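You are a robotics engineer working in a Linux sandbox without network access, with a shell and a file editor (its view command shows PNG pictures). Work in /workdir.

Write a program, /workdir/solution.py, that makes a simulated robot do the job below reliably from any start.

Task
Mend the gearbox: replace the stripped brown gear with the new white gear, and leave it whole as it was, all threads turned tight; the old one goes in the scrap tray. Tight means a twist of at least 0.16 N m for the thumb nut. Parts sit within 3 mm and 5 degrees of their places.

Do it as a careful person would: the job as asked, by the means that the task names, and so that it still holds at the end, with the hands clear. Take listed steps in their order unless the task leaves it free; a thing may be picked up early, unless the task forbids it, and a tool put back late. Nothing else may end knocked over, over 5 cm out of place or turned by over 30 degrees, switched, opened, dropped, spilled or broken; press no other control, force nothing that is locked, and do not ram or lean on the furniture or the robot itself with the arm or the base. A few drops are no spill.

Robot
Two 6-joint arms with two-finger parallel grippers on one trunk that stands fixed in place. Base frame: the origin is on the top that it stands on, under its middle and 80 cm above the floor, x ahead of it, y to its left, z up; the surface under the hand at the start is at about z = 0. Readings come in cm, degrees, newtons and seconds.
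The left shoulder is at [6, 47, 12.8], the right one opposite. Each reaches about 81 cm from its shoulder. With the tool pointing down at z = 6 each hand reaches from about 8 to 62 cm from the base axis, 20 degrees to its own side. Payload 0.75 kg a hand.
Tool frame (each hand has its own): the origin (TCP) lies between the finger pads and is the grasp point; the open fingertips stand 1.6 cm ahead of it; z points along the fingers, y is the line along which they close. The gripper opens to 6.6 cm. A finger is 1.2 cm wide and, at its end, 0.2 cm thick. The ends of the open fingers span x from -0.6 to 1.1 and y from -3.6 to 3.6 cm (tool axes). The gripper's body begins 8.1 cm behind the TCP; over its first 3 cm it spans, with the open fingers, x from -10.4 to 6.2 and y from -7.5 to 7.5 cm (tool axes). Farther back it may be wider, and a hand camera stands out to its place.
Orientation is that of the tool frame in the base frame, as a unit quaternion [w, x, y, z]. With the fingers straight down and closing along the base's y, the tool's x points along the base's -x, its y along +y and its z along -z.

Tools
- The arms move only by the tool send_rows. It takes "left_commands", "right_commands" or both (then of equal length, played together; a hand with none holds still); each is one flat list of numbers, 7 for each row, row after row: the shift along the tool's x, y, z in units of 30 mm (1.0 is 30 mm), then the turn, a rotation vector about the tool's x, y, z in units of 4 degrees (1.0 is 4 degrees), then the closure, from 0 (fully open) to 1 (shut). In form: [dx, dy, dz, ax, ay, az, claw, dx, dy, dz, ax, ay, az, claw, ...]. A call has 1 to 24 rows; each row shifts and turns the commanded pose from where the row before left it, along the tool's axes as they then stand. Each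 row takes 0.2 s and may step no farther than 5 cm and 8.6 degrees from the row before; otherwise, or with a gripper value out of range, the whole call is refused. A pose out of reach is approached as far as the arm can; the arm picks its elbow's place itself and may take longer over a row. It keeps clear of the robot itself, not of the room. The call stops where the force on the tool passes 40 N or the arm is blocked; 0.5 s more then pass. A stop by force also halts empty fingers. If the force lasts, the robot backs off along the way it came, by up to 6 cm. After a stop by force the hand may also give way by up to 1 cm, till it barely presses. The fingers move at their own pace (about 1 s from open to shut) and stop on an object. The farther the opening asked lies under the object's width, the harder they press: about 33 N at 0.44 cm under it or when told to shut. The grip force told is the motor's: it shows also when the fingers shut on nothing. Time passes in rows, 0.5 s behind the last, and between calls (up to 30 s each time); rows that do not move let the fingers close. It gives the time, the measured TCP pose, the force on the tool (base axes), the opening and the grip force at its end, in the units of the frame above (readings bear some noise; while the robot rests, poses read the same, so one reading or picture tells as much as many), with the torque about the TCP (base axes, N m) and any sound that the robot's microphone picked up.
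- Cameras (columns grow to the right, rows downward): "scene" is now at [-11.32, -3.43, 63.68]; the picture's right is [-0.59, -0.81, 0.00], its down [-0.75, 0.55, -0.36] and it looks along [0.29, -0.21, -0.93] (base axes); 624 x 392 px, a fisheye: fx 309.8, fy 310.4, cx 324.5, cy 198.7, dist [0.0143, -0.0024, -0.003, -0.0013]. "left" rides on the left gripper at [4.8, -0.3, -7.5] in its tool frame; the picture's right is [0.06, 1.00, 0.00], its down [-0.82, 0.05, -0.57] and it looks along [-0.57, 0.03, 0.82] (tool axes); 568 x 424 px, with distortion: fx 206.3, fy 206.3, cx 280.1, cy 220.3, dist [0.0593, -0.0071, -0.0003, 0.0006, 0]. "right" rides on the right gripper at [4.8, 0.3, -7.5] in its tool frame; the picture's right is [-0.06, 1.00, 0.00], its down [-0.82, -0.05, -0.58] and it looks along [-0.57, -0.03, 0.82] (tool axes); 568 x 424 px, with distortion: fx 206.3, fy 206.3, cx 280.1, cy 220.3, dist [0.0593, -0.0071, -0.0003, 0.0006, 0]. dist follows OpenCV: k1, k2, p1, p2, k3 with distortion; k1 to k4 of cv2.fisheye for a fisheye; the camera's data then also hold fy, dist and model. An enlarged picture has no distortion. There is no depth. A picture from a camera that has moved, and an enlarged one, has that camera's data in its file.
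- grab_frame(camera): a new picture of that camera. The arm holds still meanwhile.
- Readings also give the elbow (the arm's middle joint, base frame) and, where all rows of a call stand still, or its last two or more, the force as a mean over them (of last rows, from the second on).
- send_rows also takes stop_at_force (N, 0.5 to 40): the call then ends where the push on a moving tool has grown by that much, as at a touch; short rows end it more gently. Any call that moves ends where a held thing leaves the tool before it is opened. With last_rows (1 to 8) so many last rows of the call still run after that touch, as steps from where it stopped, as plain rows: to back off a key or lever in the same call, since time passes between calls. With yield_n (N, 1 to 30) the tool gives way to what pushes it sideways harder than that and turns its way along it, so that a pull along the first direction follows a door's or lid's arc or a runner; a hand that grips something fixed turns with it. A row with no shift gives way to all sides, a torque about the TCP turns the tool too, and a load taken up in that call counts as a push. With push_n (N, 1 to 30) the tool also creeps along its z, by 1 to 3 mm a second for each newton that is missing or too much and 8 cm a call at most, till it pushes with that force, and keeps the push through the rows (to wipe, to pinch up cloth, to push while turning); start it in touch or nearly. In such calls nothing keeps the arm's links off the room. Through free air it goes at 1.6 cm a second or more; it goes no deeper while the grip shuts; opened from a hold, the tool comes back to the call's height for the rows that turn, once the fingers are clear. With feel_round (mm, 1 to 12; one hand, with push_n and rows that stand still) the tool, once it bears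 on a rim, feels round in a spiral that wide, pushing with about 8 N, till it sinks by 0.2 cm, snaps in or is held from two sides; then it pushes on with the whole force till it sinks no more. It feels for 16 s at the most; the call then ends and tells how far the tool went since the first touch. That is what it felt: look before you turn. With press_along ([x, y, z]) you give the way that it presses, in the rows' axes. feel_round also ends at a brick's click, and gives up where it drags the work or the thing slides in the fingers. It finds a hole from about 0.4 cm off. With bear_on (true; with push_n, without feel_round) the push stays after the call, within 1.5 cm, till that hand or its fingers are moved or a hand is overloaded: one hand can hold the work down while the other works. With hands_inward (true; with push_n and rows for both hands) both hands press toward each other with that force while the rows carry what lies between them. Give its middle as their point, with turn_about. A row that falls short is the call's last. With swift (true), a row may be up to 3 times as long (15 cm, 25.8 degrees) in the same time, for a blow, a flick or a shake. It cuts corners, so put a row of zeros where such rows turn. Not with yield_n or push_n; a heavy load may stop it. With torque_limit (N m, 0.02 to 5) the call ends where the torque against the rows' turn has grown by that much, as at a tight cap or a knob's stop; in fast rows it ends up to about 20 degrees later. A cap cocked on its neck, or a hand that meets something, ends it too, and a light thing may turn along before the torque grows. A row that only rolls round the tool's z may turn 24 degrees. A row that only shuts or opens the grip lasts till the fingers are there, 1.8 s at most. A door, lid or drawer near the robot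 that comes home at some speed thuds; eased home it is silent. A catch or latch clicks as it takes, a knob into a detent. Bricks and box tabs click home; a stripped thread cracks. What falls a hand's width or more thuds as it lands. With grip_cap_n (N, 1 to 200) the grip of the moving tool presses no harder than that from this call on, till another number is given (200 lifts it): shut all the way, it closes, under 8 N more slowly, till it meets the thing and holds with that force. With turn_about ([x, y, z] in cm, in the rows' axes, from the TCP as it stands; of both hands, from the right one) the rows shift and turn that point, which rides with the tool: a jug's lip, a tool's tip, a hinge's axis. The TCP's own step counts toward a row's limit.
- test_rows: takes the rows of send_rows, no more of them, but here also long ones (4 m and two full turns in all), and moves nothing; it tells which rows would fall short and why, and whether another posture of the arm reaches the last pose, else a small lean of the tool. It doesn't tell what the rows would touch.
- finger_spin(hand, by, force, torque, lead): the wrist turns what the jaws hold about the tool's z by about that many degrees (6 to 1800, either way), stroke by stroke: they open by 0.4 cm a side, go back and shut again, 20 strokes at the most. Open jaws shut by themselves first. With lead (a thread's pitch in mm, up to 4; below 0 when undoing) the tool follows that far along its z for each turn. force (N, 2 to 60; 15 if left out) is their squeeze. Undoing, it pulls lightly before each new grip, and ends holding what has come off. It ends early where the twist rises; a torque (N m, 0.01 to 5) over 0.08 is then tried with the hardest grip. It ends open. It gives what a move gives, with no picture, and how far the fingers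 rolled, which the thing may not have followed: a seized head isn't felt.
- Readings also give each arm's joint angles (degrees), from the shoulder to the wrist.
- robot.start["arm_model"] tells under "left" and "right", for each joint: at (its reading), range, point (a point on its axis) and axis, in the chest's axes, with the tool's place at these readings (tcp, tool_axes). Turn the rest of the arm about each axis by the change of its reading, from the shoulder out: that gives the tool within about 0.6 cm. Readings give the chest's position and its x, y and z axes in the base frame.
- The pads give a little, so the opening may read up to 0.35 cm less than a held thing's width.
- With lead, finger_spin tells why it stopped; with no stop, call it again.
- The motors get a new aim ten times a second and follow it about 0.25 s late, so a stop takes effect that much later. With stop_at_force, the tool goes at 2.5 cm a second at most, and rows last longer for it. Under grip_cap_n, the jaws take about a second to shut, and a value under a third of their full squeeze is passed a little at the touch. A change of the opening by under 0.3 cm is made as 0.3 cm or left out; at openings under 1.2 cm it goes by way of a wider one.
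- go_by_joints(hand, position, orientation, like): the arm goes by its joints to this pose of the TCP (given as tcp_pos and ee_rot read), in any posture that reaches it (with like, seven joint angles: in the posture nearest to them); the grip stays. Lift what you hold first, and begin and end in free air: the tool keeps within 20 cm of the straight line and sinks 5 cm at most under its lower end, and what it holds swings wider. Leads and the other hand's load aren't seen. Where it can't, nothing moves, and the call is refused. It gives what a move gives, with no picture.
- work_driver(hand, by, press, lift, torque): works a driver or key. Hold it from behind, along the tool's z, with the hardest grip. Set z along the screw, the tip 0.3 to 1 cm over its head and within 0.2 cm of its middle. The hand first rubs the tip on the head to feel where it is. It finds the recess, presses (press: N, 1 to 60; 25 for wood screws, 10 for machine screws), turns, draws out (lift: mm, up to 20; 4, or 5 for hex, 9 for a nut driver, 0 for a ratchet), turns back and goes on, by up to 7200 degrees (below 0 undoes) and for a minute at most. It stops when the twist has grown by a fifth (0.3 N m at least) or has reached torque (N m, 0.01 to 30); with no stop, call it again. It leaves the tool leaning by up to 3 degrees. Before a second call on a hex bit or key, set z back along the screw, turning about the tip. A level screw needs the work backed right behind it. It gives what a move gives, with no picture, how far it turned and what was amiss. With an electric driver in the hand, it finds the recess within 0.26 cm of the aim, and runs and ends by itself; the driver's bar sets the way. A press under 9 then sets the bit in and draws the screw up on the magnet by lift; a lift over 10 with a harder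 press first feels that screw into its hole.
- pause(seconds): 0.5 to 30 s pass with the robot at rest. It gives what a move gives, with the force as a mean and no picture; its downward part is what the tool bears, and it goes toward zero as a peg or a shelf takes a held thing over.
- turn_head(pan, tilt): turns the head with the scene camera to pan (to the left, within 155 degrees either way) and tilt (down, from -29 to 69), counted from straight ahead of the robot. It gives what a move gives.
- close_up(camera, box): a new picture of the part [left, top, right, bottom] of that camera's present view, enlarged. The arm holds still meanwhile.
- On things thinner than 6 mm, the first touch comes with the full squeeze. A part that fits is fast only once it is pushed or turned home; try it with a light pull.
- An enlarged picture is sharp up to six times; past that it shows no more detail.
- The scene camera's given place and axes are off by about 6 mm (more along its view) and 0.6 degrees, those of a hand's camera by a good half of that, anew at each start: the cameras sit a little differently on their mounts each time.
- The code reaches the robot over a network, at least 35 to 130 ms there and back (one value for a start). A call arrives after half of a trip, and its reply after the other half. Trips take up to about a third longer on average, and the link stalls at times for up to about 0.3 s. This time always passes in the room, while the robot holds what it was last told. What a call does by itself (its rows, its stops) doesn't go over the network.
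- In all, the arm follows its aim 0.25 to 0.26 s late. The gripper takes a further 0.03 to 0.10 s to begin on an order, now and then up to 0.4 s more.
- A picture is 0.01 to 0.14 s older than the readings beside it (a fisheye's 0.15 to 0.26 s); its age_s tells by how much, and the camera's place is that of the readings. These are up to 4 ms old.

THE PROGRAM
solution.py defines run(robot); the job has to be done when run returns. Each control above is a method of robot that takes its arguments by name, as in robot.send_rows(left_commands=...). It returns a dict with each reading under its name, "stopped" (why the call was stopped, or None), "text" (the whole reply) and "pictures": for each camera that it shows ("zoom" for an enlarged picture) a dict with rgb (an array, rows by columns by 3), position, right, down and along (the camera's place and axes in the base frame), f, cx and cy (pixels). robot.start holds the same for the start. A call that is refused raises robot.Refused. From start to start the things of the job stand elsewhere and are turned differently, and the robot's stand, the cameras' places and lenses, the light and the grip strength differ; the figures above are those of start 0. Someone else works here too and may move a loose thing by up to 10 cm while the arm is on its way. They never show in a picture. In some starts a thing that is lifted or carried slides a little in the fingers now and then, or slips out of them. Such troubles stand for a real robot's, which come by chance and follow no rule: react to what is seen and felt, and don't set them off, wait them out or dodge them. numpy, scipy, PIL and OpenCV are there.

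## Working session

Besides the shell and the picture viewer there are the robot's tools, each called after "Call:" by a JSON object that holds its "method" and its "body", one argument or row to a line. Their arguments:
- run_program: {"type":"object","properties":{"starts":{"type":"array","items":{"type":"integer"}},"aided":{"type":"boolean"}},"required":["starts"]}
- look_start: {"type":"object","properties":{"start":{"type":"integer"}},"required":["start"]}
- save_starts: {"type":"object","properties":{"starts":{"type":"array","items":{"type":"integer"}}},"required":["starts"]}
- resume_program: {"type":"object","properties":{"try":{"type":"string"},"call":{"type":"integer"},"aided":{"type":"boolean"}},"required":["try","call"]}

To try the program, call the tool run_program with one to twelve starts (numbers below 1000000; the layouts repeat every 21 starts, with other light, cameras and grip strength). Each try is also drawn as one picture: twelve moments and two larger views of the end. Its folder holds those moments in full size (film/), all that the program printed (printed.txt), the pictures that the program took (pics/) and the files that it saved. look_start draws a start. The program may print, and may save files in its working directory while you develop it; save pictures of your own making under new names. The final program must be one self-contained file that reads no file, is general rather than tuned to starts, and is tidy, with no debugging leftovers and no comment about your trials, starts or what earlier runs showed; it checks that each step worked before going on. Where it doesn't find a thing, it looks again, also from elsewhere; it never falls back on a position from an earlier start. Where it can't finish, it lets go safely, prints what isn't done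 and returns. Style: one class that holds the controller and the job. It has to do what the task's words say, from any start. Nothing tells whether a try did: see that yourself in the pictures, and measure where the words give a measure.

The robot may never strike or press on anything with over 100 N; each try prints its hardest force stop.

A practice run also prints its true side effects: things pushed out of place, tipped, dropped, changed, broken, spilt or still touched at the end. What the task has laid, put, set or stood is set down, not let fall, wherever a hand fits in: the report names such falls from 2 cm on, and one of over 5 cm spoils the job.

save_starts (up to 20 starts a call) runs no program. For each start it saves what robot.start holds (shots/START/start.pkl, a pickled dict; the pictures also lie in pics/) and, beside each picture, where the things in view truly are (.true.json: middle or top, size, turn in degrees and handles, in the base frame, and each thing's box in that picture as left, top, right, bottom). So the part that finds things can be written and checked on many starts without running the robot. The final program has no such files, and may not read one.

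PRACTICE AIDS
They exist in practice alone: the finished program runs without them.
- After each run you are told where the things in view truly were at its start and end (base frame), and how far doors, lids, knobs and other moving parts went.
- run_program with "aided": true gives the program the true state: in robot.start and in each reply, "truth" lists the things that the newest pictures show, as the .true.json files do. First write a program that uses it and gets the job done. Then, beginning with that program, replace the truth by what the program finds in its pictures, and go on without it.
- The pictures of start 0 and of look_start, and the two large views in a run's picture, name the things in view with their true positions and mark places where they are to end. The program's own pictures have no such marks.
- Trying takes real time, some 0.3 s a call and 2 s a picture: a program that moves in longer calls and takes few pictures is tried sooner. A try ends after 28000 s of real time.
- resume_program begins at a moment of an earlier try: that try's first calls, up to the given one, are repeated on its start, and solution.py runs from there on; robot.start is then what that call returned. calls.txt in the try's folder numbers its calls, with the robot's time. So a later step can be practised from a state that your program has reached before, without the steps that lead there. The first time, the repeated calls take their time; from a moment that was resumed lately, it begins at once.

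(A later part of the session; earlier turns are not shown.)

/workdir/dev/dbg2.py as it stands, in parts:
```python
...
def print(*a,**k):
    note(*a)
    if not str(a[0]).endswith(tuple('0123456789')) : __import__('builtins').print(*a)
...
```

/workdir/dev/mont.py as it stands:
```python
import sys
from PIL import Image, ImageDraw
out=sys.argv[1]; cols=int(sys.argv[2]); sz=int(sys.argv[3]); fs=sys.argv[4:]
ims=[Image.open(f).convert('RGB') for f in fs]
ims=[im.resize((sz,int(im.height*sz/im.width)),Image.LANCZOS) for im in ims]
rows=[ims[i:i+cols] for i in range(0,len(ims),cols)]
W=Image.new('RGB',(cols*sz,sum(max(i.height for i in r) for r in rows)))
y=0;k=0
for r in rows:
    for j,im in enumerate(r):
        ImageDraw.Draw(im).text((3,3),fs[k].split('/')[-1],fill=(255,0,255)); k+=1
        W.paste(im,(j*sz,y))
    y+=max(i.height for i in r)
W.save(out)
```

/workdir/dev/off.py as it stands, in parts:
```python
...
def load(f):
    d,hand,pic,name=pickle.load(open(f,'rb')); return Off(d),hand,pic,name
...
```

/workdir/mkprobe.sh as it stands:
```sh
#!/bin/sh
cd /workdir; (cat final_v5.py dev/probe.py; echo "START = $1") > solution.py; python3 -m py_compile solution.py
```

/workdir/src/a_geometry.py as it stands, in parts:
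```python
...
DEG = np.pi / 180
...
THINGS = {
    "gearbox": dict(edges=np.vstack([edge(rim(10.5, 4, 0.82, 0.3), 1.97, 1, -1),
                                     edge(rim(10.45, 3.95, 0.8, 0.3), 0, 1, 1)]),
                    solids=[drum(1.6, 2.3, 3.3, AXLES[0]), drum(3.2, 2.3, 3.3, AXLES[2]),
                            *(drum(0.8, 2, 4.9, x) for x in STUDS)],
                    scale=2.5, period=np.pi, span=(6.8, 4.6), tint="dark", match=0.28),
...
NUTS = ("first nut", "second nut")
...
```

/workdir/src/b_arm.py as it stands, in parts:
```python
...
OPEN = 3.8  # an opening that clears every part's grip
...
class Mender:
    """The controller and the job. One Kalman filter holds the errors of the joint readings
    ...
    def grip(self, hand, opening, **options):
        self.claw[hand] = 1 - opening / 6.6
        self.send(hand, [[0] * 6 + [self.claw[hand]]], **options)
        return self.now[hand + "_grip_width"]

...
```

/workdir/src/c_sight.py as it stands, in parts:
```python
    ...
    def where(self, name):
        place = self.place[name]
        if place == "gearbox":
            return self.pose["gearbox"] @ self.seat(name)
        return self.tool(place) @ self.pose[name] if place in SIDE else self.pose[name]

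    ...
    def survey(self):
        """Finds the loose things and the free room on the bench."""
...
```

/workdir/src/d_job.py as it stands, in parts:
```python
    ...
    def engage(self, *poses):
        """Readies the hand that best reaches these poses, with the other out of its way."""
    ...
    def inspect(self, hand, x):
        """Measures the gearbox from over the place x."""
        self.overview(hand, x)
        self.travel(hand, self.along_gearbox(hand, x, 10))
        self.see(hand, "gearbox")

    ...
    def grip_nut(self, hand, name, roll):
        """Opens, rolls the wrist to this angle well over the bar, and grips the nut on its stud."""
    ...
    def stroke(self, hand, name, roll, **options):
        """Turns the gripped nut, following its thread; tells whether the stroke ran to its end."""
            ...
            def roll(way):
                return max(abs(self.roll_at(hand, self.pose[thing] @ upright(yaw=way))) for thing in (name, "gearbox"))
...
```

Call:
{"method": "run_program", "body": {
  "starts": [258,259,260,261,262,263,264,265,266,267,268,269]
}}

```text
start 258: the program ran to its end; ended at 727 s after 512 calls; force stops 0; side effects: none; picture: runs/041_start258/film.png
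truly, at the start (base frame, cm): gearbox base middle [18.7, 8.8, 3.4], turned -99.0 degrees; brass pinion middle [19.6, 14.2, 3.5], turned -99.0 degrees; white gear middle [-0.1, 12.3, 1.2], turned 63.0 degrees; black output wheel middle [18.1, 5.1, 3.5], turned -99.0 degrees; bearing bar middle [18.7, 8.8, 5.3], turned -99.0 degrees; thumb nut middle [20.1, 17.5, 6.4], turned -99.0 degrees; thumb nut middle [17.3, 0.1, 6.4], turned -99.0 degrees; stripped brown gear middle [19.0, 10.4, 3.5], turned -92.0 degrees; scrap tray top [11.8, -16.7, 0.4], turned 168.0 degrees; bench scale tare button middle [33.9, -15.5, 1.9], slid to -0.0 (shut 0.0, open 0.2); usb stick middle [34.5, 9.5, 0.4], turned -87.0 degrees; dowel pin middle [36.4, 39.1, 2.9], turned -90.0 degrees; dowel pin middle [41.6, 39.1, 2.9], turned -90.0 degrees; dowel pin middle [36.4, 33.9, 2.9], turned -90.0 degrees; bench scale middle [42.5, -10.0, 0.9], turned -90.0 degrees; dowel pin middle [41.6, 33.9, 2.9], turned -90.0 degrees
truly, at the end (base frame, cm): gearbox base middle [18.7, 8.8, 3.4], turned -99.0 degrees; brass pinion middle [19.6, 14.2, 3.5], turned -99.0 degrees; white gear middle [18.9, 10.4, 3.5], turned -167.0 degrees; black output wheel middle [18.1, 5.1, 3.5], turned -99.0 degrees; bearing bar middle [18.7, 8.8, 5.3], turned -99.0 degrees; thumb nut middle [20.1, 17.5, 6.3], turned 154.0 degrees; thumb nut middle [17.3, 0.1, 6.3], turned 169.0 degrees; stripped brown gear middle [11.8, -16.8, 1.6], turned -27.0 degrees; scrap tray top [11.8, -16.7, 0.4], turned 168.0 degrees; dowel pin middle [36.4, 33.9, 2.9], turned -90.0 degrees; dowel pin middle [36.4, 39.1, 2.9], turned -90.0 degrees; sponge middle [26.0, -52.0, 1.6]; steel parts dish middle [39.0, -29.0, 2.1], turned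 -90.0 degrees; pin stand middle [39.0, 36.5, 0.9], turned -90.0 degrees; dowel pin middle [41.6, 33.9, 2.9], turned -90.0 degrees; dowel pin middle [41.6, 39.1, 2.9], turned -90.0 degrees
truly, parts that move: bench scale tare button slides from 0 (shut) to 2 (open) mm: -0 at the start, -0 to -0 on the way, -0 at the end; spray bottle trigger turns from 0 (shut) to 20 (open) degrees: -0 at the start, -0 to -0 on the way, -0 at the end
The gearbox is mended.

start 259: the program ran to its end; ended at 724 s after 508 calls; force stops 0; side effects: none; picture: runs/041_start259/film.png
truly, at the start (base frame, cm): gearbox base middle [11.4, 11.0, 3.4], turned -91.0 degrees; brass pinion middle [11.5, 16.4, 3.5], turned -91.0 degrees; white gear middle [1.5, 14.5, 1.2], turned 29.0 degrees; black output wheel middle [11.3, 7.2, 3.5], turned -91.0 degrees; bearing bar middle [11.4, 11.0, 5.3], turned -91.0 degrees; thumb nut middle [11.5, 19.8, 6.4], turned -91.0 degrees; thumb nut middle [11.2, 2.2, 6.4], turned -91.0 degrees; stripped brown gear middle [11.4, 12.6, 3.5], turned -84.0 degrees; scrap tray top [13.4, -20.2, 0.4], turned -105.0 degrees; spray bottle trigger middle [38.7, -49.1, 22.5], turned to -0.0 degrees (shut 0.0, open 20.0); spray bottle middle [40.0, -52.5, 13.5], turned -70.0 degrees; index table disc middle [61.5, -43.0, 7.3], turned to 0.0 degrees (shut 0.0, open 360.0); steel parts dish middle [39.0, -29.0, 2.1], turned -90.0 degrees; dowel pin middle [36.4, 39.1, 2.9], turned -90.0 degrees; dowel pin middle [41.6, 39.1, 2.9], turned -90.0 degrees; dowel pin middle [36.4, 33.9, 2.9], turned -90.0 degrees
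truly, at the end (base frame, cm): gearbox base middle [11.4, 11.0, 3.4], turned -91.0 degrees; brass pinion middle [11.5, 16.4, 3.5], turned -91.0 degrees; white gear middle [11.4, 12.6, 3.5], turned 36.0 degrees; black output wheel middle [11.3, 7.2, 3.5], turned -91.0 degrees; bearing bar middle [11.3, 11.0, 5.3], turned -91.0 degrees; thumb nut middle [11.5, 19.8, 6.3], turned -168.0 degrees; thumb nut middle [11.2, 2.2, 6.3], turned -180.0 degrees; stripped brown gear middle [13.5, -20.2, 1.6], turned -60.0 degrees; scrap tray top [13.4, -20.2, 0.4], turned -105.0 degrees; dowel pin middle [36.4, 33.9, 2.9], turned -90.0 degrees; dowel pin middle [36.4, 39.1, 2.9], turned -90.0 degrees; sponge middle [26.0, -52.0, 1.6]; pin stand middle [39.0, 36.5, 0.9], turned -90.0 degrees; steel parts dish middle [39.0, -29.0, 2.1], turned -90.0 degrees; dowel pin middle [41.6, 33.9, 2.9], turned -90.0 degrees; scrap tray middle [13.4, -20.2, 1.3], turned -105.0 degrees
truly, parts that move: spray bottle trigger turns from 0 (shut) to 20 (open) degrees: -0 at the start, -0 to -0 on the way, -0 at the end; index table disc turns from 0 (shut) to 360 (open) degrees: 0 at the start, 0 to 0 on the way, 0 at the end; bench scale tare button slides from 0 (shut) to 2 (open) mm: -0 at the start, -0 to -0 on the way, -0 at the end
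The gearbox is mended.

start 260: the program ran to its end; ended at 735 s after 498 calls; force stops 0; side effects: none; picture: runs/041_start260/film.png
truly, at the start (base frame, cm): gearbox base middle [18.5, -22.6, 3.4], turned -54.0 degrees; white gear middle [10.2, 12.4, 1.2], turned 62.0 degrees; black output wheel middle [20.7, -25.7, 3.5], turned -54.0 degrees; bearing bar middle [18.5, -22.6, 5.3], turned -54.0 degrees; thumb nut middle [13.3, -15.5, 6.4], turned -54.0 degrees; thumb nut middle [23.6, -29.8, 6.4], turned -54.0 degrees; stripped brown gear middle [17.5, -21.3, 3.5], turned -46.0 degrees; scrap tray top [0.0, -21.0, 0.4], turned -90.0 degrees; spray bottle trigger middle [38.7, -49.1, 22.5], turned to -0.0 degrees (shut 0.0, open 20.0); spray bottle middle [40.0, -52.5, 13.5], turned -70.0 degrees; usb stick middle [34.5, 9.5, 0.4], turned -87.0 degrees; usb stick middle [40.0, 10.0, 0.4], turned -96.0 degrees; bench scale tare button middle [33.9, -15.5, 1.9], slid to -0.0 (shut 0.0, open 0.2); bench scale middle [42.5, -10.0, 0.9], turned -90.0 degrees; sponge middle [26.0, -52.0, 1.6]; usb stick middle [45.5, 10.0, 0.4], turned -82.0 degrees
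truly, at the end (base frame, cm): gearbox base middle [18.4, -22.7, 3.4], turned -54.0 degrees; white gear middle [17.5, -21.4, 3.5], turned 89.0 degrees; black output wheel middle [20.6, -25.8, 3.5], turned -54.0 degrees; bearing bar middle [18.4, -22.7, 5.3], turned -54.0 degrees; thumb nut middle [13.3, -15.6, 6.3], turned -84.0 degrees; thumb nut middle [23.6, -29.8, 6.3], turned -27.0 degrees; stripped brown gear middle [-0.1, -21.2, 1.6], turned -74.0 degrees; scrap tray top [0.0, -21.0, 0.4], turned -90.0 degrees; dowel pin middle [36.4, 33.9, 2.9], turned -90.0 degrees; dowel pin middle [36.4, 39.1, 2.9], turned -90.0 degrees; pin stand middle [39.0, 36.5, 0.9], turned -90.0 degrees; sponge middle [26.0, -52.0, 1.6]; dowel pin middle [41.6, 33.9, 2.9], turned -90.0 degrees; steel parts dish middle [39.0, -29.0, 2.1], turned -90.0 degrees; dowel pin middle [41.6, 39.1, 2.9], turned -90.0 degrees; spray bottle middle [40.0, -52.5, 13.5], turned -70.0 degrees
truly, parts that move: spray bottle trigger turns from 0 (shut) to 20 (open) degrees: -0 at the start, -0 to -0 on the way, -0 at the end; bench scale tare button slides from 0 (shut) to 2 (open) mm: -0 at the start, -0 to -0 on the way, -0 at the end
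The gearbox is mended.

start 261: the program ran to its end; ended at 717 s after 508 calls; force stops 0; side effects: none; picture: runs/041_start261/film.png
truly, at the start (base frame, cm): gearbox base middle [14.6, -23.6, 3.4], turned -83.0 degrees; white gear middle [6.5, 13.9, 1.2], turned 80.0 degrees; black output wheel middle [15.0, -27.4, 3.5], turned -83.0 degrees; bearing bar middle [14.6, -23.6, 5.3], turned -83.0 degrees; thumb nut middle [13.5, -14.9, 6.4], turned -83.0 degrees; thumb nut middle [15.7, -32.3, 6.4], turned -83.0 degrees; stripped brown gear middle [14.4, -22.0, 3.5], turned -75.0 degrees; scrap tray top [0.0, -26.0, 0.4], turned -90.0 degrees; spray bottle trigger middle [38.7, -54.1, 22.5], turned to -0.0 degrees (shut 0.0, open 20.0); steel parts dish middle [39.0, -34.0, 2.1], turned -90.0 degrees; dowel pin middle [41.6, 34.1, 2.9], turned -90.0 degrees; dowel pin middle [36.4, 34.1, 2.9], turned -90.0 degrees; spray bottle middle [40.0, -57.5, 13.5], turned -70.0 degrees; bench scale tare button middle [33.9, -20.5, 1.9], slid to -0.0 (shut 0.0, open 0.2); dowel pin middle [41.6, 28.9, 2.9], turned -90.0 degrees; pin stand middle [39.0, 31.5, 0.9], turned -90.0 degrees
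truly, at the end (base frame, cm): gearbox base middle [14.5, -23.6, 3.4], turned -83.0 degrees; brass pinion middle [13.9, -18.2, 3.5], turned -83.0 degrees; white gear middle [14.3, -22.0, 3.5], turned 104.0 degrees; black output wheel middle [14.9, -27.4, 3.5], turned -83.0 degrees; bearing bar middle [14.5, -23.7, 5.3], turned -83.0 degrees; thumb nut middle [13.5, -14.9, 6.3], turned 173.0 degrees; thumb nut middle [15.5, -32.4, 6.3], turned -114.0 degrees; stripped brown gear middle [0.0, -26.2, 1.6], turned -60.0 degrees; scrap tray top [0.0, -26.0, 0.4], turned -90.0 degrees; dowel pin middle [36.4, 34.1, 2.9], turned -90.0 degrees; dowel pin middle [36.4, 28.9, 2.9], turned -90.0 degrees; steel parts dish middle [39.0, -34.0, 2.1], turned -90.0 degrees; pin stand middle [39.0, 31.5, 0.9], turned -90.0 degrees; dowel pin middle [41.6, 34.1, 2.9], turned -90.0 degrees; dowel pin middle [41.6, 28.9, 2.9], turned -90.0 degrees; sponge middle [26.0, -57.0, 1.6]
truly, parts that move: spray bottle trigger turns from 0 (shut) to 20 (open) degrees: -0 at the start, -0 to -0 on the way, -0 at the end; bench scale tare button slides from 0 (shut) to 2 (open) mm: -0 at the start, -0 to -0 on the way, -0 at the end
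The gearbox is mended.

start 262: the program ran to its end; ended at 723 s after 474 calls; force stops 0; side effects: none; picture: runs/041_start262/film.png
truly, at the start (base frame, cm): gearbox base middle [18.1, -17.7, 3.4], turned -77.0 degrees; brass pinion middle [16.9, -12.4, 3.5], turned -77.0 degrees; white gear middle [22.9, 2.0, 1.2], turned -77.0 degrees; black output wheel middle [19.0, -21.4, 3.5], turned -77.0 degrees; bearing bar middle [18.1, -17.7, 5.3], turned -77.0 degrees; thumb nut middle [16.1, -9.1, 6.4], turned -77.0 degrees; thumb nut middle [20.2, -26.2, 6.4], turned -77.0 degrees; stripped brown gear middle [17.7, -16.1, 3.5], turned -69.0 degrees; scrap tray top [0.0, -26.0, 0.4], turned -90.0 degrees; spray bottle trigger middle [38.7, -54.1, 22.5], turned to -0.0 degrees (shut 0.0, open 20.0); dowel pin middle [41.6, 34.1, 2.9], turned -90.0 degrees; dowel pin middle [36.4, 34.1, 2.9], turned -90.0 degrees; pin stand middle [39.0, 31.5, 0.9], turned -90.0 degrees; dowel pin middle [41.6, 28.9, 2.9], turned -90.0 degrees; dowel pin middle [36.4, 28.9, 2.9], turned -90.0 degrees; spray bottle middle [40.0, -57.5, 13.5], turned -70.0 degrees
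truly, at the end (base frame, cm): gearbox base middle [18.0, -17.7, 3.4], turned -77.0 degrees; brass pinion middle [16.8, -12.4, 3.5], turned -77.0 degrees; white gear middle [17.7, -16.2, 3.5], turned -39.0 degrees; black output wheel middle [18.9, -21.4, 3.5], turned -77.0 degrees; bearing bar middle [18.1, -17.7, 5.3], turned -77.0 degrees; thumb nut middle [16.0, -9.1, 6.3], turned -24.0 degrees; thumb nut middle [20.0, -26.3, 6.3], turned -93.0 degrees; stripped brown gear middle [0.1, -26.2, 1.6], turned -60.0 degrees; scrap tray top [0.0, -26.0, 0.4], turned -90.0 degrees; dowel pin middle [36.4, 34.1, 2.9], turned -90.0 degrees; dowel pin middle [36.4, 28.9, 2.9], turned -90.0 degrees; steel parts dish middle [39.0, -34.0, 2.1], turned -90.0 degrees; pin stand middle [39.0, 31.5, 0.9], turned -90.0 degrees; dowel pin middle [41.6, 34.1, 2.9], turned -90.0 degrees; spray bottle trigger middle [38.7, -54.1, 22.5], turned to -0.0 degrees (shut 0.0, open 20.0); bench scale tare button middle [33.9, -20.5, 1.9], slid to -0.0 (shut 0.0, open 0.2)
truly, parts that move: spray bottle trigger turns from 0 (shut) to 20 (open) degrees: -0 at the start, -0 to -0 on the way, -0 at the end; bench scale tare button slides from 0 (shut) to 2 (open) mm: -0 at the start, -0 to -0 on the way, -0 at the end
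Trouble: the first nut isn't seen where it should be.
The gearbox is mended.

start 263: the program ran to its end; ended at 784 s after 557 calls; force stops 0; side effects: none; picture: runs/041_start263/film.png
truly, at the start (base frame, cm): gearbox base middle [16.1, -14.5, 3.4], turned -93.0 degrees; brass pinion middle [16.4, -9.1, 3.5], turned -93.0 degrees; white gear middle [8.0, 7.1, 1.2], turned -105.0 degrees; black output wheel middle [15.9, -18.3, 3.5], turned -93.0 degrees; bearing bar middle [16.1, -14.5, 5.3], turned -93.0 degrees; thumb nut middle [16.5, -5.7, 6.4], turned -93.0 degrees; thumb nut middle [15.7, -23.3, 6.4], turned -93.0 degrees; stripped brown gear middle [16.2, -12.9, 3.5], turned -85.0 degrees; scrap tray top [0.0, -21.0, 0.4], turned -90.0 degrees; spray bottle trigger middle [38.7, -49.1, 22.5], turned to -0.0 degrees (shut 0.0, open 20.0); spray bottle middle [40.0, -52.5, 13.5], turned -70.0 degrees; usb stick middle [34.5, 9.5, 0.4], turned -87.0 degrees; bench scale tare button middle [33.9, -15.5, 1.9], slid to -0.0 (shut 0.0, open 0.2); usb stick middle [40.0, 10.0, 0.4], turned -96.0 degrees; bench scale middle [42.5, -10.0, 0.9], turned -90.0 degrees; usb stick middle [45.5, 10.0, 0.4], turned -82.0 degrees
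truly, at the end (base frame, cm): gearbox base middle [16.1, -14.5, 3.4], turned -93.0 degrees; brass pinion middle [16.4, -9.1, 3.5], turned -93.0 degrees; white gear middle [16.2, -12.9, 3.5], turned 125.0 degrees; black output wheel middle [15.9, -18.3, 3.5], turned -93.0 degrees; bearing bar middle [16.1, -14.6, 5.3], turned -93.0 degrees; thumb nut middle [16.5, -5.7, 6.3], turned -141.0 degrees; thumb nut middle [15.7, -23.3, 6.3], turned -112.0 degrees; stripped brown gear middle [-0.1, -20.7, 1.6], turned -75.0 degrees; scrap tray top [0.0, -21.0, 0.4], turned -90.0 degrees; dowel pin middle [36.4, 33.9, 2.9], turned -90.0 degrees; dowel pin middle [36.4, 39.1, 2.9], turned -90.0 degrees; sponge middle [26.0, -52.0, 1.6]; pin stand middle [39.0, 36.5, 0.9], turned -90.0 degrees; steel parts dish middle [39.0, -29.0, 2.1], turned -90.0 degrees; dowel pin middle [41.6, 33.9, 2.9], turned -90.0 degrees; dowel pin middle [41.6, 39.1, 2.9], turned -90.0 degrees
truly, parts that move: spray bottle trigger turns from 0 (shut) to 20 (open) degrees: -0 at the start, -0 to -0 on the way, -0 at the end; bench scale tare button slides from 0 (shut) to 2 (open) mm: -0 at the start, -0 to -0 on the way, -0 at the end
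Trouble: the fingers meet something at the first nut.
The gearbox is mended.

start 264: the program ran to its end; ended at 696 s after 500 calls; force stops 0; side effects: none; picture: runs/041_start264/film.png
truly, at the start (base frame, cm): gearbox base middle [22.6, 21.2, 3.4], turned -98.0 degrees; brass pinion middle [23.3, 26.6, 3.5], turned -98.0 degrees; white gear middle [23.3, 1.9, 1.2], turned 152.0 degrees; black output wheel middle [22.1, 17.4, 3.5], turned -98.0 degrees; bearing bar middle [22.6, 21.2, 5.3], turned -98.0 degrees; thumb nut middle [23.8, 29.9, 6.4], turned -98.0 degrees; thumb nut middle [21.4, 12.5, 6.4], turned -98.0 degrees; stripped brown gear middle [22.8, 22.8, 3.5], turned -90.0 degrees; scrap tray top [15.1, -14.2, 0.4], turned 128.0 degrees; spray bottle trigger middle [38.7, -44.1, 22.5], turned to -0.0 degrees (shut 0.0, open 20.0); spray bottle middle [40.0, -47.5, 13.5], turned -70.0 degrees; index table disc middle [61.5, -38.0, 7.3], turned to 0.0 degrees (shut 0.0, open 360.0); sponge middle [26.0, -47.0, 1.6]; steel parts dish middle [39.0, -24.0, 2.1], turned -90.0 degrees; dowel pin middle [36.4, 38.9, 2.9], turned -90.0 degrees; dowel pin middle [36.4, 44.1, 2.9], turned -90.0 degrees
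truly, at the end (base frame, cm): gearbox base middle [22.5, 21.2, 3.4], turned -98.0 degrees; brass pinion middle [23.2, 26.6, 3.5], turned -99.0 degrees; white gear middle [22.7, 22.8, 3.5], turned 120.0 degrees; black output wheel middle [22.0, 17.4, 3.5], turned -98.0 degrees; bearing bar middle [22.5, 21.3, 5.3], turned -98.0 degrees; thumb nut middle [23.7, 29.9, 6.3], turned 155.0 degrees; thumb nut middle [21.4, 12.5, 6.3], turned 157.0 degrees; stripped brown gear middle [15.1, -14.1, 1.6], turned -82.0 degrees; scrap tray top [15.1, -14.2, 0.4], turned 128.0 degrees; spray bottle trigger middle [38.7, -44.1, 22.5], turned to -0.0 degrees (shut 0.0, open 20.0); dowel pin middle [36.4, 38.9, 2.9], turned -90.0 degrees; sponge middle [26.0, -47.0, 1.6]; spray bottle middle [40.0, -47.5, 13.5], turned -70.0 degrees; usb stick middle [34.0, 25.0, 0.4], turned -94.0 degrees; dowel pin middle [41.6, 38.9, 2.9], turned -90.0 degrees; pin stand middle [39.0, 41.5, 0.9], turned -90.0 degrees
truly, parts that move: spray bottle trigger turns from 0 (shut) to 20 (open) degrees: -0 at the start, -0 to -0 on the way, -0 at the end; index table disc turns from 0 (shut) to 360 (open) degrees: 0 at the start, 0 to 0 on the way, 0 at the end; bench scale tare button slides from 0 (shut) to 2 (open) mm: -0 at the start, -0 to -0 on the way, -0 at the end
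The gearbox is mended.

start 265: the program ran to its end; ended at 692 s after 480 calls; force stops 0; side effects: none; picture: runs/041_start265/film.png
truly, at the start (base frame, cm): gearbox base middle [21.4, -17.2, 3.4], turned -101.0 degrees; brass pinion middle [22.4, -11.9, 3.5], turned -101.0 degrees; white gear middle [15.9, 0.4, 1.2], turned -164.0 degrees; black output wheel middle [20.6, -20.9, 3.5], turned -101.0 degrees; bearing bar middle [21.4, -17.2, 5.3], turned -101.0 degrees; thumb nut middle [23.1, -8.6, 6.4], turned -101.0 degrees; thumb nut middle [19.7, -25.8, 6.4], turned -101.0 degrees; stripped brown gear middle [21.7, -15.6, 3.5], turned -94.0 degrees; scrap tray top [5.9, -25.1, 0.4], turned -3.0 degrees; spray bottle trigger middle [38.7, -59.1, 22.5], turned to -0.0 degrees (shut 0.0, open 20.0); spray bottle middle [40.0, -62.5, 13.5], turned -70.0 degrees; steel parts dish middle [39.0, -39.0, 2.1], turned -90.0 degrees; dowel pin middle [41.6, 29.1, 2.9], turned -90.0 degrees; dowel pin middle [36.4, 29.1, 2.9], turned -90.0 degrees; sponge middle [26.0, -62.0, 1.6]; bench scale tare button middle [33.9, -25.5, 1.9], slid to -0.0 (shut 0.0, open 0.2)
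truly, at the end (base frame, cm): gearbox base middle [21.4, -17.2, 3.4], turned -101.0 degrees; brass pinion middle [22.4, -11.9, 3.5], turned -101.0 degrees; white gear middle [21.7, -15.6, 3.5], turned 177.0 degrees; black output wheel middle [20.6, -20.9, 3.5], turned -101.0 degrees; bearing bar middle [21.3, -17.2, 5.3], turned -101.0 degrees; thumb nut middle [23.0, -8.6, 6.3], turned -150.0 degrees; thumb nut middle [19.7, -25.8, 6.3], turned -132.0 degrees; stripped brown gear middle [6.0, -25.2, 1.6], turned -78.0 degrees; scrap tray top [5.9, -25.1, 0.4], turned -3.0 degrees; dowel pin middle [36.4, 29.1, 2.9], turned -90.0 degrees; steel parts dish middle [39.0, -39.0, 2.1], turned -90.0 degrees; dowel pin middle [36.4, 23.9, 2.9], turned -90.0 degrees; dowel pin middle [41.6, 29.1, 2.9], turned -90.0 degrees; pin stand middle [39.0, 26.5, 0.9], turned -90.0 degrees; dowel pin middle [41.6, 23.9, 2.9], turned -90.0 degrees; scrap tray middle [5.9, -25.1, 1.3], turned -3.0 degrees
truly, parts that move: spray bottle trigger turns from 0 (shut) to 20 (open) degrees: -0 at the start, -0 to -0 on the way, -0 at the end; bench scale tare button slides from 0 (shut) to 2 (open) mm: -0 at the start, -0 to -0 on the way, -0 at the end; index table disc turns from 0 (shut) to 360 (open) degrees: 0 at the start, 0 to 0 on the way, 0 at the end
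The gearbox is mended.

start 266: the program ran to its end; ended at 734 s after 516 calls; force stops 0; side effects: none; picture: runs/041_start266/film.png
truly, at the start (base frame, cm): gearbox base middle [17.9, -5.7, 3.4], turned -151.0 degrees; white gear middle [8.2, 20.1, 1.2], turned -33.0 degrees; black output wheel middle [14.6, -7.5, 3.5], turned -151.0 degrees; bearing bar middle [17.9, -5.7, 5.3], turned -151.0 degrees; thumb nut middle [25.6, -1.4, 6.4], turned -151.0 degrees; thumb nut middle [10.2, -10.0, 6.4], turned -151.0 degrees; stripped brown gear middle [19.3, -4.9, 3.5], turned -143.0 degrees; scrap tray top [0.0, -21.0, 0.4], turned -90.0 degrees; spray bottle trigger middle [38.7, -49.1, 22.5], turned to -0.0 degrees (shut 0.0, open 20.0); usb stick middle [34.5, 9.5, 0.4], turned -87.0 degrees; usb stick middle [40.0, 10.0, 0.4], turned -96.0 degrees; usb stick middle [45.5, 10.0, 0.4], turned -82.0 degrees; spray bottle middle [40.0, -52.5, 13.5], turned -70.0 degrees; bench scale middle [42.5, -10.0, 0.9], turned -90.0 degrees; usb stick middle [34.0, 20.0, 0.4], turned -94.0 degrees; usb stick middle [39.5, 19.5, 0.4], turned -85.0 degrees
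truly, at the end (base frame, cm): gearbox base middle [17.9, -5.7, 3.4], turned -151.0 degrees; brass pinion middle [22.7, -3.1, 3.5], turned -151.0 degrees; white gear middle [19.3, -4.9, 3.5], turned -84.0 degrees; black output wheel middle [14.6, -7.5, 3.5], turned -151.0 degrees; bearing bar middle [17.9, -5.7, 5.3], turned -151.0 degrees; thumb nut middle [25.6, -1.5, 6.3], turned 114.0 degrees; thumb nut middle [10.2, -9.9, 6.3], turned 88.0 degrees; stripped brown gear middle [0.1, -21.2, 1.6], turned -73.0 degrees; scrap tray top [0.0, -21.0, 0.4], turned -90.0 degrees; dowel pin middle [36.4, 33.9, 2.9], turned -90.0 degrees; dowel pin middle [36.4, 39.1, 2.9], turned -90.0 degrees; pin stand middle [39.0, 36.5, 0.9], turned -90.0 degrees; sponge middle [26.0, -52.0, 1.6]; dowel pin middle [41.6, 33.9, 2.9], turned -90.0 degrees; steel parts dish middle [39.0, -29.0, 2.1], turned -90.0 degrees; dowel pin middle [41.6, 39.1, 2.9], turned -90.0 degrees
truly, parts that move: spray bottle trigger turns from 0 (shut) to 20 (open) degrees: -0 at the start, -0 to -0 on the way, -0 at the end; bench scale tare button slides from 0 (shut) to 2 (open) mm: -0 at the start, -0 to -0 on the way, -0 at the end
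The gearbox is mended.

start 267: the program ran to its end; ended at 727 s after 501 calls; force stops 0; side effects: none; picture: runs/041_start267/film.png
truly, at the start (base frame, cm): gearbox base middle [18.8, -10.1, 3.4], turned -113.0 degrees; brass pinion middle [20.9, -5.1, 3.5], turned -113.0 degrees; white gear middle [9.1, 7.5, 1.2], turned -54.0 degrees; black output wheel middle [17.3, -13.6, 3.5], turned -113.0 degrees; bearing bar middle [18.8, -10.1, 5.3], turned -113.0 degrees; thumb nut middle [22.3, -2.0, 6.4], turned -113.0 degrees; thumb nut middle [15.4, -18.2, 6.4], turned -113.0 degrees; stripped brown gear middle [19.5, -8.6, 3.5], turned -106.0 degrees; scrap tray top [0.0, -21.0, 0.4], turned -90.0 degrees; spray bottle trigger middle [38.7, -49.1, 22.5], turned to -0.0 degrees (shut 0.0, open 20.0); spray bottle middle [40.0, -52.5, 13.5], turned -70.0 degrees; usb stick middle [34.5, 9.5, 0.4], turned -87.0 degrees; bench scale tare button middle [33.9, -15.5, 1.9], slid to -0.0 (shut 0.0, open 0.2); usb stick middle [40.0, 10.0, 0.4], turned -96.0 degrees; bench scale middle [42.5, -10.0, 0.9], turned -90.0 degrees; sponge middle [26.0, -52.0, 1.6]
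truly, at the end (base frame, cm): gearbox base middle [18.7, -10.1, 3.4], turned -114.0 degrees; brass pinion middle [20.9, -5.1, 3.5], turned -114.0 degrees; white gear middle [19.3, -8.6, 3.5], turned -166.0 degrees; black output wheel middle [17.2, -13.6, 3.5], turned -114.0 degrees; bearing bar middle [18.7, -10.1, 5.3], turned -114.0 degrees; thumb nut middle [22.3, -2.0, 6.3], turned -164.0 degrees; thumb nut middle [15.2, -18.1, 6.3], turned 167.0 degrees; stripped brown gear middle [0.0, -21.1, 1.6], turned -74.0 degrees; scrap tray top [0.0, -21.0, 0.4], turned -90.0 degrees; dowel pin middle [36.4, 33.9, 2.9], turned -90.0 degrees; dowel pin middle [36.4, 39.1, 2.9], turned -90.0 degrees; pin stand middle [39.0, 36.5, 0.9], turned -90.0 degrees; sponge middle [26.0, -52.0, 1.6]; dowel pin middle [41.6, 33.9, 2.9], turned -90.0 degrees; dowel pin middle [41.6, 39.1, 2.9], turned -90.0 degrees; steel parts dish middle [39.0, -29.0, 2.1], turned -90.0 degrees
truly, parts that move: spray bottle trigger turns from 0 (shut) to 20 (open) degrees: -0 at the start, -0 to -0 on the way, -0 at the end; bench scale tare button slides from 0 (shut) to 2 (open) mm: -0 at the start, -0 to -0 on the way, -0 at the end
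The gearbox is mended.

start 268: the program ran to its end; ended at 806 s after 570 calls; force stops 0; side effects: none; picture: runs/041_start268/film.png
truly, at the start (base frame, cm): gearbox base middle [19.2, -10.2, 3.4], turned -134.0 degrees; brass pinion middle [22.9, -6.3, 3.5], turned -134.0 degrees; white gear middle [25.8, 6.1, 1.2], turned -161.0 degrees; black output wheel middle [16.5, -13.0, 3.5], turned -134.0 degrees; bearing bar middle [19.2, -10.2, 5.3], turned -134.0 degrees; thumb nut middle [25.3, -3.9, 6.4], turned -134.0 degrees; thumb nut middle [13.1, -16.6, 6.4], turned -134.0 degrees; stripped brown gear middle [20.3, -9.1, 3.5], turned -126.0 degrees; scrap tray top [0.0, -16.0, 0.4], turned -90.0 degrees; spray bottle trigger middle [38.7, -44.1, 22.5], turned to -0.0 degrees (shut 0.0, open 20.0); spray bottle middle [40.0, -47.5, 13.5], turned -70.0 degrees; dowel pin middle [41.6, 44.1, 2.9], turned -90.0 degrees; dowel pin middle [36.4, 44.1, 2.9], turned -90.0 degrees; dowel pin middle [41.6, 38.9, 2.9], turned -90.0 degrees; dowel pin middle [36.4, 38.9, 2.9], turned -90.0 degrees; pin stand middle [39.0, 41.5, 0.9], turned -90.0 degrees
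truly, at the end (base frame, cm): gearbox base middle [19.2, -10.3, 3.4], turned -134.0 degrees; brass pinion middle [23.0, -6.3, 3.5], turned -134.0 degrees; white gear middle [20.3, -9.1, 3.5], turned 99.0 degrees; black output wheel middle [16.6, -13.0, 3.5], turned -134.0 degrees; bearing bar middle [19.1, -10.3, 5.3], turned -134.0 degrees; thumb nut middle [25.3, -3.9, 6.3], turned 135.0 degrees; thumb nut middle [13.1, -16.6, 6.3], turned 131.0 degrees; stripped brown gear middle [0.4, -16.1, 1.6], turned -72.0 degrees; scrap tray top [0.0, -16.0, 0.4], turned -90.0 degrees; spray bottle trigger middle [38.7, -44.1, 22.5], turned to -0.0 degrees (shut 0.0, open 20.0); sponge middle [26.0, -47.0, 1.6]; dowel pin middle [36.4, 38.9, 2.9], turned -90.0 degrees; spray bottle middle [40.0, -47.5, 13.5], turned -70.0 degrees; usb stick middle [34.0, 25.0, 0.4], turned -94.0 degrees; dowel pin middle [41.6, 38.9, 2.9], turned -90.0 degrees; pin stand middle [39.0, 41.5, 0.9], turned -90.0 degrees
truly, parts that move: spray bottle trigger turns from 0 (shut) to 20 (open) degrees: -0 at the start, -0 to -0 on the way, -0 at the end; bench scale tare button slides from 0 (shut) to 2 (open) mm: -0 at the start, -0 to -0 on the way, -0 at the end
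Trouble: the white gear isn't seen where it should be.
The gearbox is mended.

start 269: the program ran to its end; ended at 732 s after 520 calls; force stops 0; side effects: none; picture: runs/041_start269/film.png
truly, at the start (base frame, cm): gearbox base middle [14.1, -21.5, 3.4], turned -104.0 degrees; brass pinion middle [15.5, -16.3, 3.5], turned -104.0 degrees; white gear middle [21.2, 14.2, 1.2], turned -99.0 degrees; black output wheel middle [13.2, -25.2, 3.5], turned -104.0 degrees; bearing bar middle [14.1, -21.5, 5.3], turned -104.0 degrees; thumb nut middle [16.3, -13.0, 6.4], turned -104.0 degrees; thumb nut middle [11.9, -30.1, 6.4], turned -104.0 degrees; stripped brown gear middle [14.5, -20.0, 3.5], turned -97.0 degrees; scrap tray top [0.0, -21.0, 0.4], turned -90.0 degrees; spray bottle trigger middle [38.7, -49.1, 22.5], turned to -0.0 degrees (shut 0.0, open 20.0); spray bottle middle [40.0, -52.5, 13.5], turned -70.0 degrees; dowel pin middle [41.6, 39.1, 2.9], turned -90.0 degrees; dowel pin middle [36.4, 39.1, 2.9], turned -90.0 degrees; dowel pin middle [41.6, 33.9, 2.9], turned -90.0 degrees; dowel pin middle [36.4, 33.9, 2.9], turned -90.0 degrees; pin stand middle [39.0, 36.5, 0.9], turned -90.0 degrees
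truly, at the end (base frame, cm): gearbox base middle [14.0, -21.5, 3.4], turned -105.0 degrees; brass pinion middle [15.4, -16.3, 3.5], turned -105.0 degrees; white gear middle [14.5, -20.0, 3.5], turned -113.0 degrees; black output wheel middle [13.0, -25.2, 3.5], turned -105.0 degrees; bearing bar middle [14.0, -21.6, 5.3], turned -105.0 degrees; thumb nut middle [16.3, -13.0, 6.3], turned 177.0 degrees; thumb nut middle [11.7, -30.0, 6.3], turned -154.0 degrees; stripped brown gear middle [0.0, -20.9, 1.6], turned -75.0 degrees; scrap tray top [0.0, -21.0, 0.4], turned -90.0 degrees; dowel pin middle [36.4, 33.9, 2.9], turned -90.0 degrees; dowel pin middle [36.4, 39.1, 2.9], turned -90.0 degrees; pin stand middle [39.0, 36.5, 0.9], turned -90.0 degrees; sponge middle [26.0, -52.0, 1.6]; dowel pin middle [41.6, 33.9, 2.9], turned -90.0 degrees; dowel pin middle [41.6, 39.1, 2.9], turned -90.0 degrees; steel parts dish middle [39.0, -29.0, 2.1], turned -90.0 degrees
truly, parts that move: spray bottle trigger turns from 0 (shut) to 20 (open) degrees: -0 at the start, -0 to -0 on the way, -0 at the end; bench scale tare button slides from 0 (shut) to 2 (open) mm: -0 at the start, -0 to -0 on the way, -0 at the end
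The gearbox is mended.
```

Call:
{"method": "save_starts", "body": {
  "starts": [258,259,260,261,262,263,264,265,266,267,268,269]
}}

```text
shots/258: start.pkl, pics/000_scene.true.json, pics/000_right.true.json, pics/000_left.true.json
shots/259: start.pkl, pics/000_scene.true.json, pics/000_right.true.json, pics/000_left.true.json
shots/260: start.pkl, pics/000_scene.true.json, pics/000_right.true.json, pics/000_left.true.json
shots/261: start.pkl, pics/000_scene.true.json, pics/000_right.true.json, pics/000_left.true.json
shots/262: start.pkl, pics/000_scene.true.json, pics/000_right.true.json, pics/000_left.true.json
shots/263: start.pkl, pics/000_scene.true.json, pics/000_right.true.json, pics/000_left.true.json
shots/264: start.pkl, pics/000_scene.true.json, pics/000_right.true.json, pics/000_left.true.json
shots/265: start.pkl, pics/000_scene.true.json, pics/000_right.true.json, pics/000_left.true.json
shots/266: start.pkl, pics/000_scene.true.json, pics/000_right.true.json, pics/000_left.true.json
shots/267: start.pkl, pics/000_scene.true.json, pics/000_right.true.json, pics/000_left.true.json
shots/268: start.pkl, pics/000_scene.true.json, pics/000_right.true.json, pics/000_left.true.json
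shots/269: start.pkl, pics/000_scene.true.json, pics/000_right.true.json, pics/000_left.true.json
```

```bash
cd /workdir; for s in $(seq 258 269); do echo $s $(tail -1 runs/041_start$s/calls.txt); done
cat > dev/probe.py <<'EOF'


def run(robot):
    import pickle
    resumed = dict(robot.start)
    ends = {n: float(open('/workdir/runs/041_start%d/calls.txt' % n).read().strip().split('\n')[-1].split()[1]) for n in range(258, 270)}
    start = min(ends, key=lambda n: abs(ends[n] - resumed['t']))
    robot.start.clear()
    robot.start.update(pickle.load(open('/workdir/shots/%d/start.pkl' % start, 'rb')))
    s = Mender(robot)
    s.now.update({k: v for k, v in resumed.items() if k != 'pictures'})
    s.place.update({'white gear': 'gearbox', 'brown gear': 'tray'})
    s.survey()
    for name in NUTS:
        hand = s.engage(s.where(name)); s.inspect(hand, THINGS[name]['seat'][0])
        s.grip_nut(hand, name, -100 * DEG); T = []; r0 = s.roll(hand)
        for k in range(24):
            s.stroke(hand, name, s.roll(hand) + (2.5 if k < 12 else 10) * DEG)
            T.append(((s.roll(hand) - r0) / DEG, -s.now[hand + '_wrist_torque'][2]))
        a, t = np.array(T).T
        free = t[a > 65].mean(); best = np.convolve(t, np.ones(3) / 3, 'valid').max()
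        print(start, name, hand, 'best3 %.2f free %.2f -> net %.2f |' % (best, free, best - free), ' '.join('%.2f' % v for v in t[:14]))
        s.grip(hand, OPEN)
EOF
./mkprobe.sh 0
for s in 262 263 268; do echo $s: $(ls runs/041_start$s/pics | grep png | grep -B4 -A6 "^[1-9].*scene.png" | tr '\n' ' '); done
```

```text
258 512 726.5 s send_rows
259 508 724.4 s send_rows
260 498 735.0 s send_rows
261 508 717.0 s send_rows
262 474 722.8 s send_rows
263 557 783.7 s send_rows
264 500 695.5 s send_rows
265 480 692.4 s send_rows
266 516 734.5 s send_rows
267 501 726.7 s send_rows
268 570 805.9 s send_rows
269 520 732.4 s send_rows
262: 295_zoom.png 297_zoom.png 298_zoom.png 299_zoom.png 306_scene.png 307_zoom.png 308_zoom.png 311_right.png 315_zoom.png 317_zoom.png 324_right.png
263: 323_right.png 324_right.png 342_zoom.png 344_zoom.png 356_scene.png 357_zoom.png 358_zoom.png 361_right.png 365_zoom.png 367_zoom.png 380_right.png
268: 279_zoom.png 281_zoom.png 282_zoom.png 283_zoom.png 290_scene.png 291_zoom.png 292_zoom.png 295_zoom.png 297_zoom.png 309_zoom.png 315_right.png
```

```bash
cd /workdir/runs && ls 041_start268/pics | grep png | sed -n 20,48p | tr '\n' ' '; python3 /workdir/dev/mont.py /tmp/m3.png 4 320 041_start262/pics/295_zoom.png 041_start262/pics/299_zoom.png 041_start262/pics/308_zoom.png 041_start262/pics/315_zoom.png 041_start263/pics/342_zoom.png 041_start263/pics/344_zoom.png 041_start263/pics/358_zoom.png 041_start263/pics/367_zoom.png 041_start268/pics/279_zoom.png 041_start268/pics/283_zoom.png 041_start268/pics/291_zoom.png 041_start268/pics/295_zoom.png
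```

```text
124_right.png 132_right.png 144_right.png 152_right.png 164_right.png 172_right.png 181_right.png 195_zoom.png 201_right.png 217_right.png 222_right.png 223_right.png 234_right.png 243_zoom.png 250_left.png 251_zoom.png 255_zoom.png 257_zoom.png 272_zoom.png 279_zoom.png 281_zoom.png 282_zoom.png 283_zoom.png 290_scene.png 291_zoom.png 292_zoom.png 295_zoom.png 297_zoom.png 309_zoom.png 
```

View /tmp/m3.png

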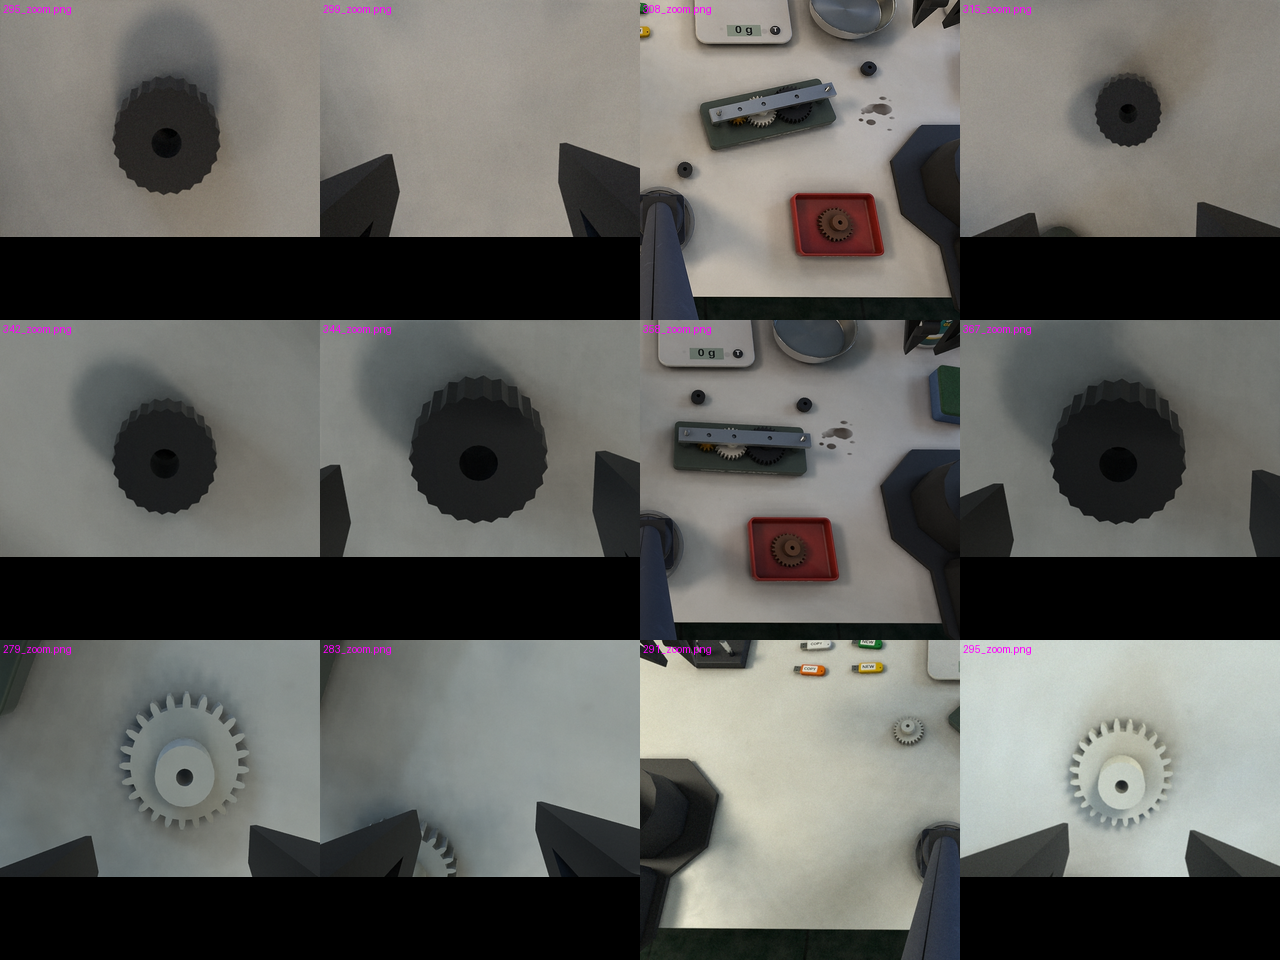

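Call:
{"method": "resume_program", "body": {
  "try": "041_start258",
  "call": 512
}}

```text
start 258: the program ran to its end; ended at 806 s after 89 calls; force stops 0; side effects: gb nut1 is still touched; picture: runs/043_start258/film.png
truly, at the start (base frame, cm): gearbox base middle [18.7, 8.8, 3.4], turned -99.0 degrees; brass pinion middle [19.6, 14.2, 3.5], turned -99.0 degrees; white gear middle [-0.1, 12.3, 1.2], turned 63.0 degrees; black output wheel middle [18.1, 5.1, 3.5], turned -99.0 degrees; bearing bar middle [18.7, 8.8, 5.3], turned -99.0 degrees; thumb nut middle [20.1, 17.5, 6.4], turned -99.0 degrees; thumb nut middle [17.3, 0.1, 6.4], turned -99.0 degrees; stripped brown gear middle [19.0, 10.4, 3.5], turned -92.0 degrees; scrap tray top [11.8, -16.7, 0.4], turned 168.0 degrees; bench scale tare button middle [33.9, -15.5, 1.9], slid to -0.0 (shut 0.0, open 0.2); usb stick middle [34.5, 9.5, 0.4], turned -87.0 degrees; dowel pin middle [36.4, 39.1, 2.9], turned -90.0 degrees; dowel pin middle [41.6, 39.1, 2.9], turned -90.0 degrees; dowel pin middle [36.4, 33.9, 2.9], turned -90.0 degrees; bench scale middle [42.5, -10.0, 0.9], turned -90.0 degrees; dowel pin middle [41.6, 33.9, 2.9], turned -90.0 degrees
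truly, at the end (base frame, cm): gearbox base middle [18.9, 9.1, 3.4], turned -99.0 degrees; brass pinion middle [19.8, 14.4, 3.5], turned -100.0 degrees; white gear middle [19.1, 10.7, 3.5], turned -167.0 degrees; black output wheel middle [18.2, 5.3, 3.5], turned -99.0 degrees; bearing bar middle [18.8, 9.1, 5.3], turned -99.0 degrees; thumb nut middle [20.3, 17.8, 6.4], turned -57.0 degrees; thumb nut middle [17.4, 0.4, 6.4], turned -35.0 degrees; stripped brown gear middle [11.8, -16.8, 1.6], turned -27.0 degrees; scrap tray top [11.8, -16.7, 0.4], turned 168.0 degrees; usb stick middle [34.5, 9.5, 0.4], turned -87.0 degrees; scrap tray middle [11.8, -16.7, 1.3], turned 168.0 degrees; sponge middle [26.0, -52.0, 1.6]; steel parts dish middle [39.0, -29.0, 2.1], turned -90.0 degrees; spray bottle middle [40.0, -52.5, 13.5], turned -70.0 degrees; bench scale middle [42.5, -10.0, 0.9], turned -90.0 degrees; index table disc middle [61.5, -43.0, 7.3], turned to 0.0 degrees (shut 0.0, open 360.0)
truly, parts that move: bench scale tare button slides from 0 (shut) to 2 (open) mm: -0 at the start, -0 to -0 on the way, -0 at the end; spray bottle trigger turns from 0 (shut) to 20 (open) degrees: -0 at the start, -0 to -0 on the way, -0 at the end; index table disc turns from 0 (shut) to 360 (open) degrees: 0 at the start, 0 to 0 on the way, 0 at the end
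258 first nut left best3 0.34 free 0.07 -> net 0.26 | 0.19 0.37 0.30 0.34 0.29 0.25 0.23 0.17 0.16 0.12 0.19 0.14 0.09 0.11
258 second nut left best3 0.31 free 0.06 -> net 0.25 | 0.33 0.31 0.28 0.23 0.21 0.24 0.21 0.20 0.16 0.17 0.14 0.10 0.09 0.09
```

Call:
{"method": "resume_program", "body": {
  "try": "041_start259",
  "call": 508
}}

```text
start 259: the program ran to its end; ended at 802 s after 88 calls; force stops 0; side effects: none; picture: runs/044_start259/film.png
truly, at the start (base frame, cm): gearbox base middle [11.4, 11.0, 3.4], turned -91.0 degrees; brass pinion middle [11.5, 16.4, 3.5], turned -91.0 degrees; white gear middle [1.5, 14.5, 1.2], turned 29.0 degrees; black output wheel middle [11.3, 7.2, 3.5], turned -91.0 degrees; bearing bar middle [11.4, 11.0, 5.3], turned -91.0 degrees; thumb nut middle [11.5, 19.8, 6.4], turned -91.0 degrees; thumb nut middle [11.2, 2.2, 6.4], turned -91.0 degrees; stripped brown gear middle [11.4, 12.6, 3.5], turned -84.0 degrees; scrap tray top [13.4, -20.2, 0.4], turned -105.0 degrees; spray bottle trigger middle [38.7, -49.1, 22.5], turned to -0.0 degrees (shut 0.0, open 20.0); spray bottle middle [40.0, -52.5, 13.5], turned -70.0 degrees; index table disc middle [61.5, -43.0, 7.3], turned to 0.0 degrees (shut 0.0, open 360.0); steel parts dish middle [39.0, -29.0, 2.1], turned -90.0 degrees; dowel pin middle [36.4, 39.1, 2.9], turned -90.0 degrees; dowel pin middle [41.6, 39.1, 2.9], turned -90.0 degrees; dowel pin middle [36.4, 33.9, 2.9], turned -90.0 degrees
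truly, at the end (base frame, cm): gearbox base middle [11.4, 11.1, 3.4], turned -90.0 degrees; brass pinion middle [11.4, 16.5, 3.5], turned -90.0 degrees; white gear middle [11.4, 12.7, 3.5], turned 37.0 degrees; black output wheel middle [11.4, 7.3, 3.5], turned -90.0 degrees; bearing bar middle [11.4, 11.1, 5.3], turned -90.0 degrees; thumb nut middle [11.5, 19.9, 6.4], turned -18.0 degrees; thumb nut middle [11.4, 2.3, 6.4], turned -30.0 degrees; stripped brown gear middle [13.5, -20.2, 1.6], turned -60.0 degrees; scrap tray top [13.4, -20.2, 0.4], turned -105.0 degrees; scrap tray middle [13.4, -20.2, 1.3], turned -105.0 degrees; steel parts dish middle [39.0, -29.0, 2.1], turned -90.0 degrees; sponge middle [26.0, -52.0, 1.6]; spray bottle middle [40.0, -52.5, 13.5], turned -70.0 degrees; usb stick middle [40.0, 10.0, 0.4], turned -96.0 degrees; usb stick middle [39.5, 19.5, 0.4], turned -85.0 degrees; bench scale middle [42.5, -10.0, 0.9], turned -90.0 degrees
truly, parts that move: spray bottle trigger turns from 0 (shut) to 20 (open) degrees: -0 at the start, -0 to -0 on the way, -0 at the end; index table disc turns from 0 (shut) to 360 (open) degrees: 0 at the start, 0 to 0 on the way, 0 at the end; bench scale tare button slides from 0 (shut) to 2 (open) mm: -0 at the start, -0 to -0 on the way, -0 at the end
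259 first nut left best3 0.31 free 0.05 -> net 0.25 | 0.33 0.31 0.28 0.28 0.31 0.27 0.27 0.18 0.25 0.18 0.23 0.17 0.06 0.05
259 second nut left best3 0.29 free 0.05 -> net 0.23 | 0.29 0.29 0.28 0.22 0.24 0.20 0.19 0.17 0.14 0.16 0.13 0.10 0.07 0.08
```

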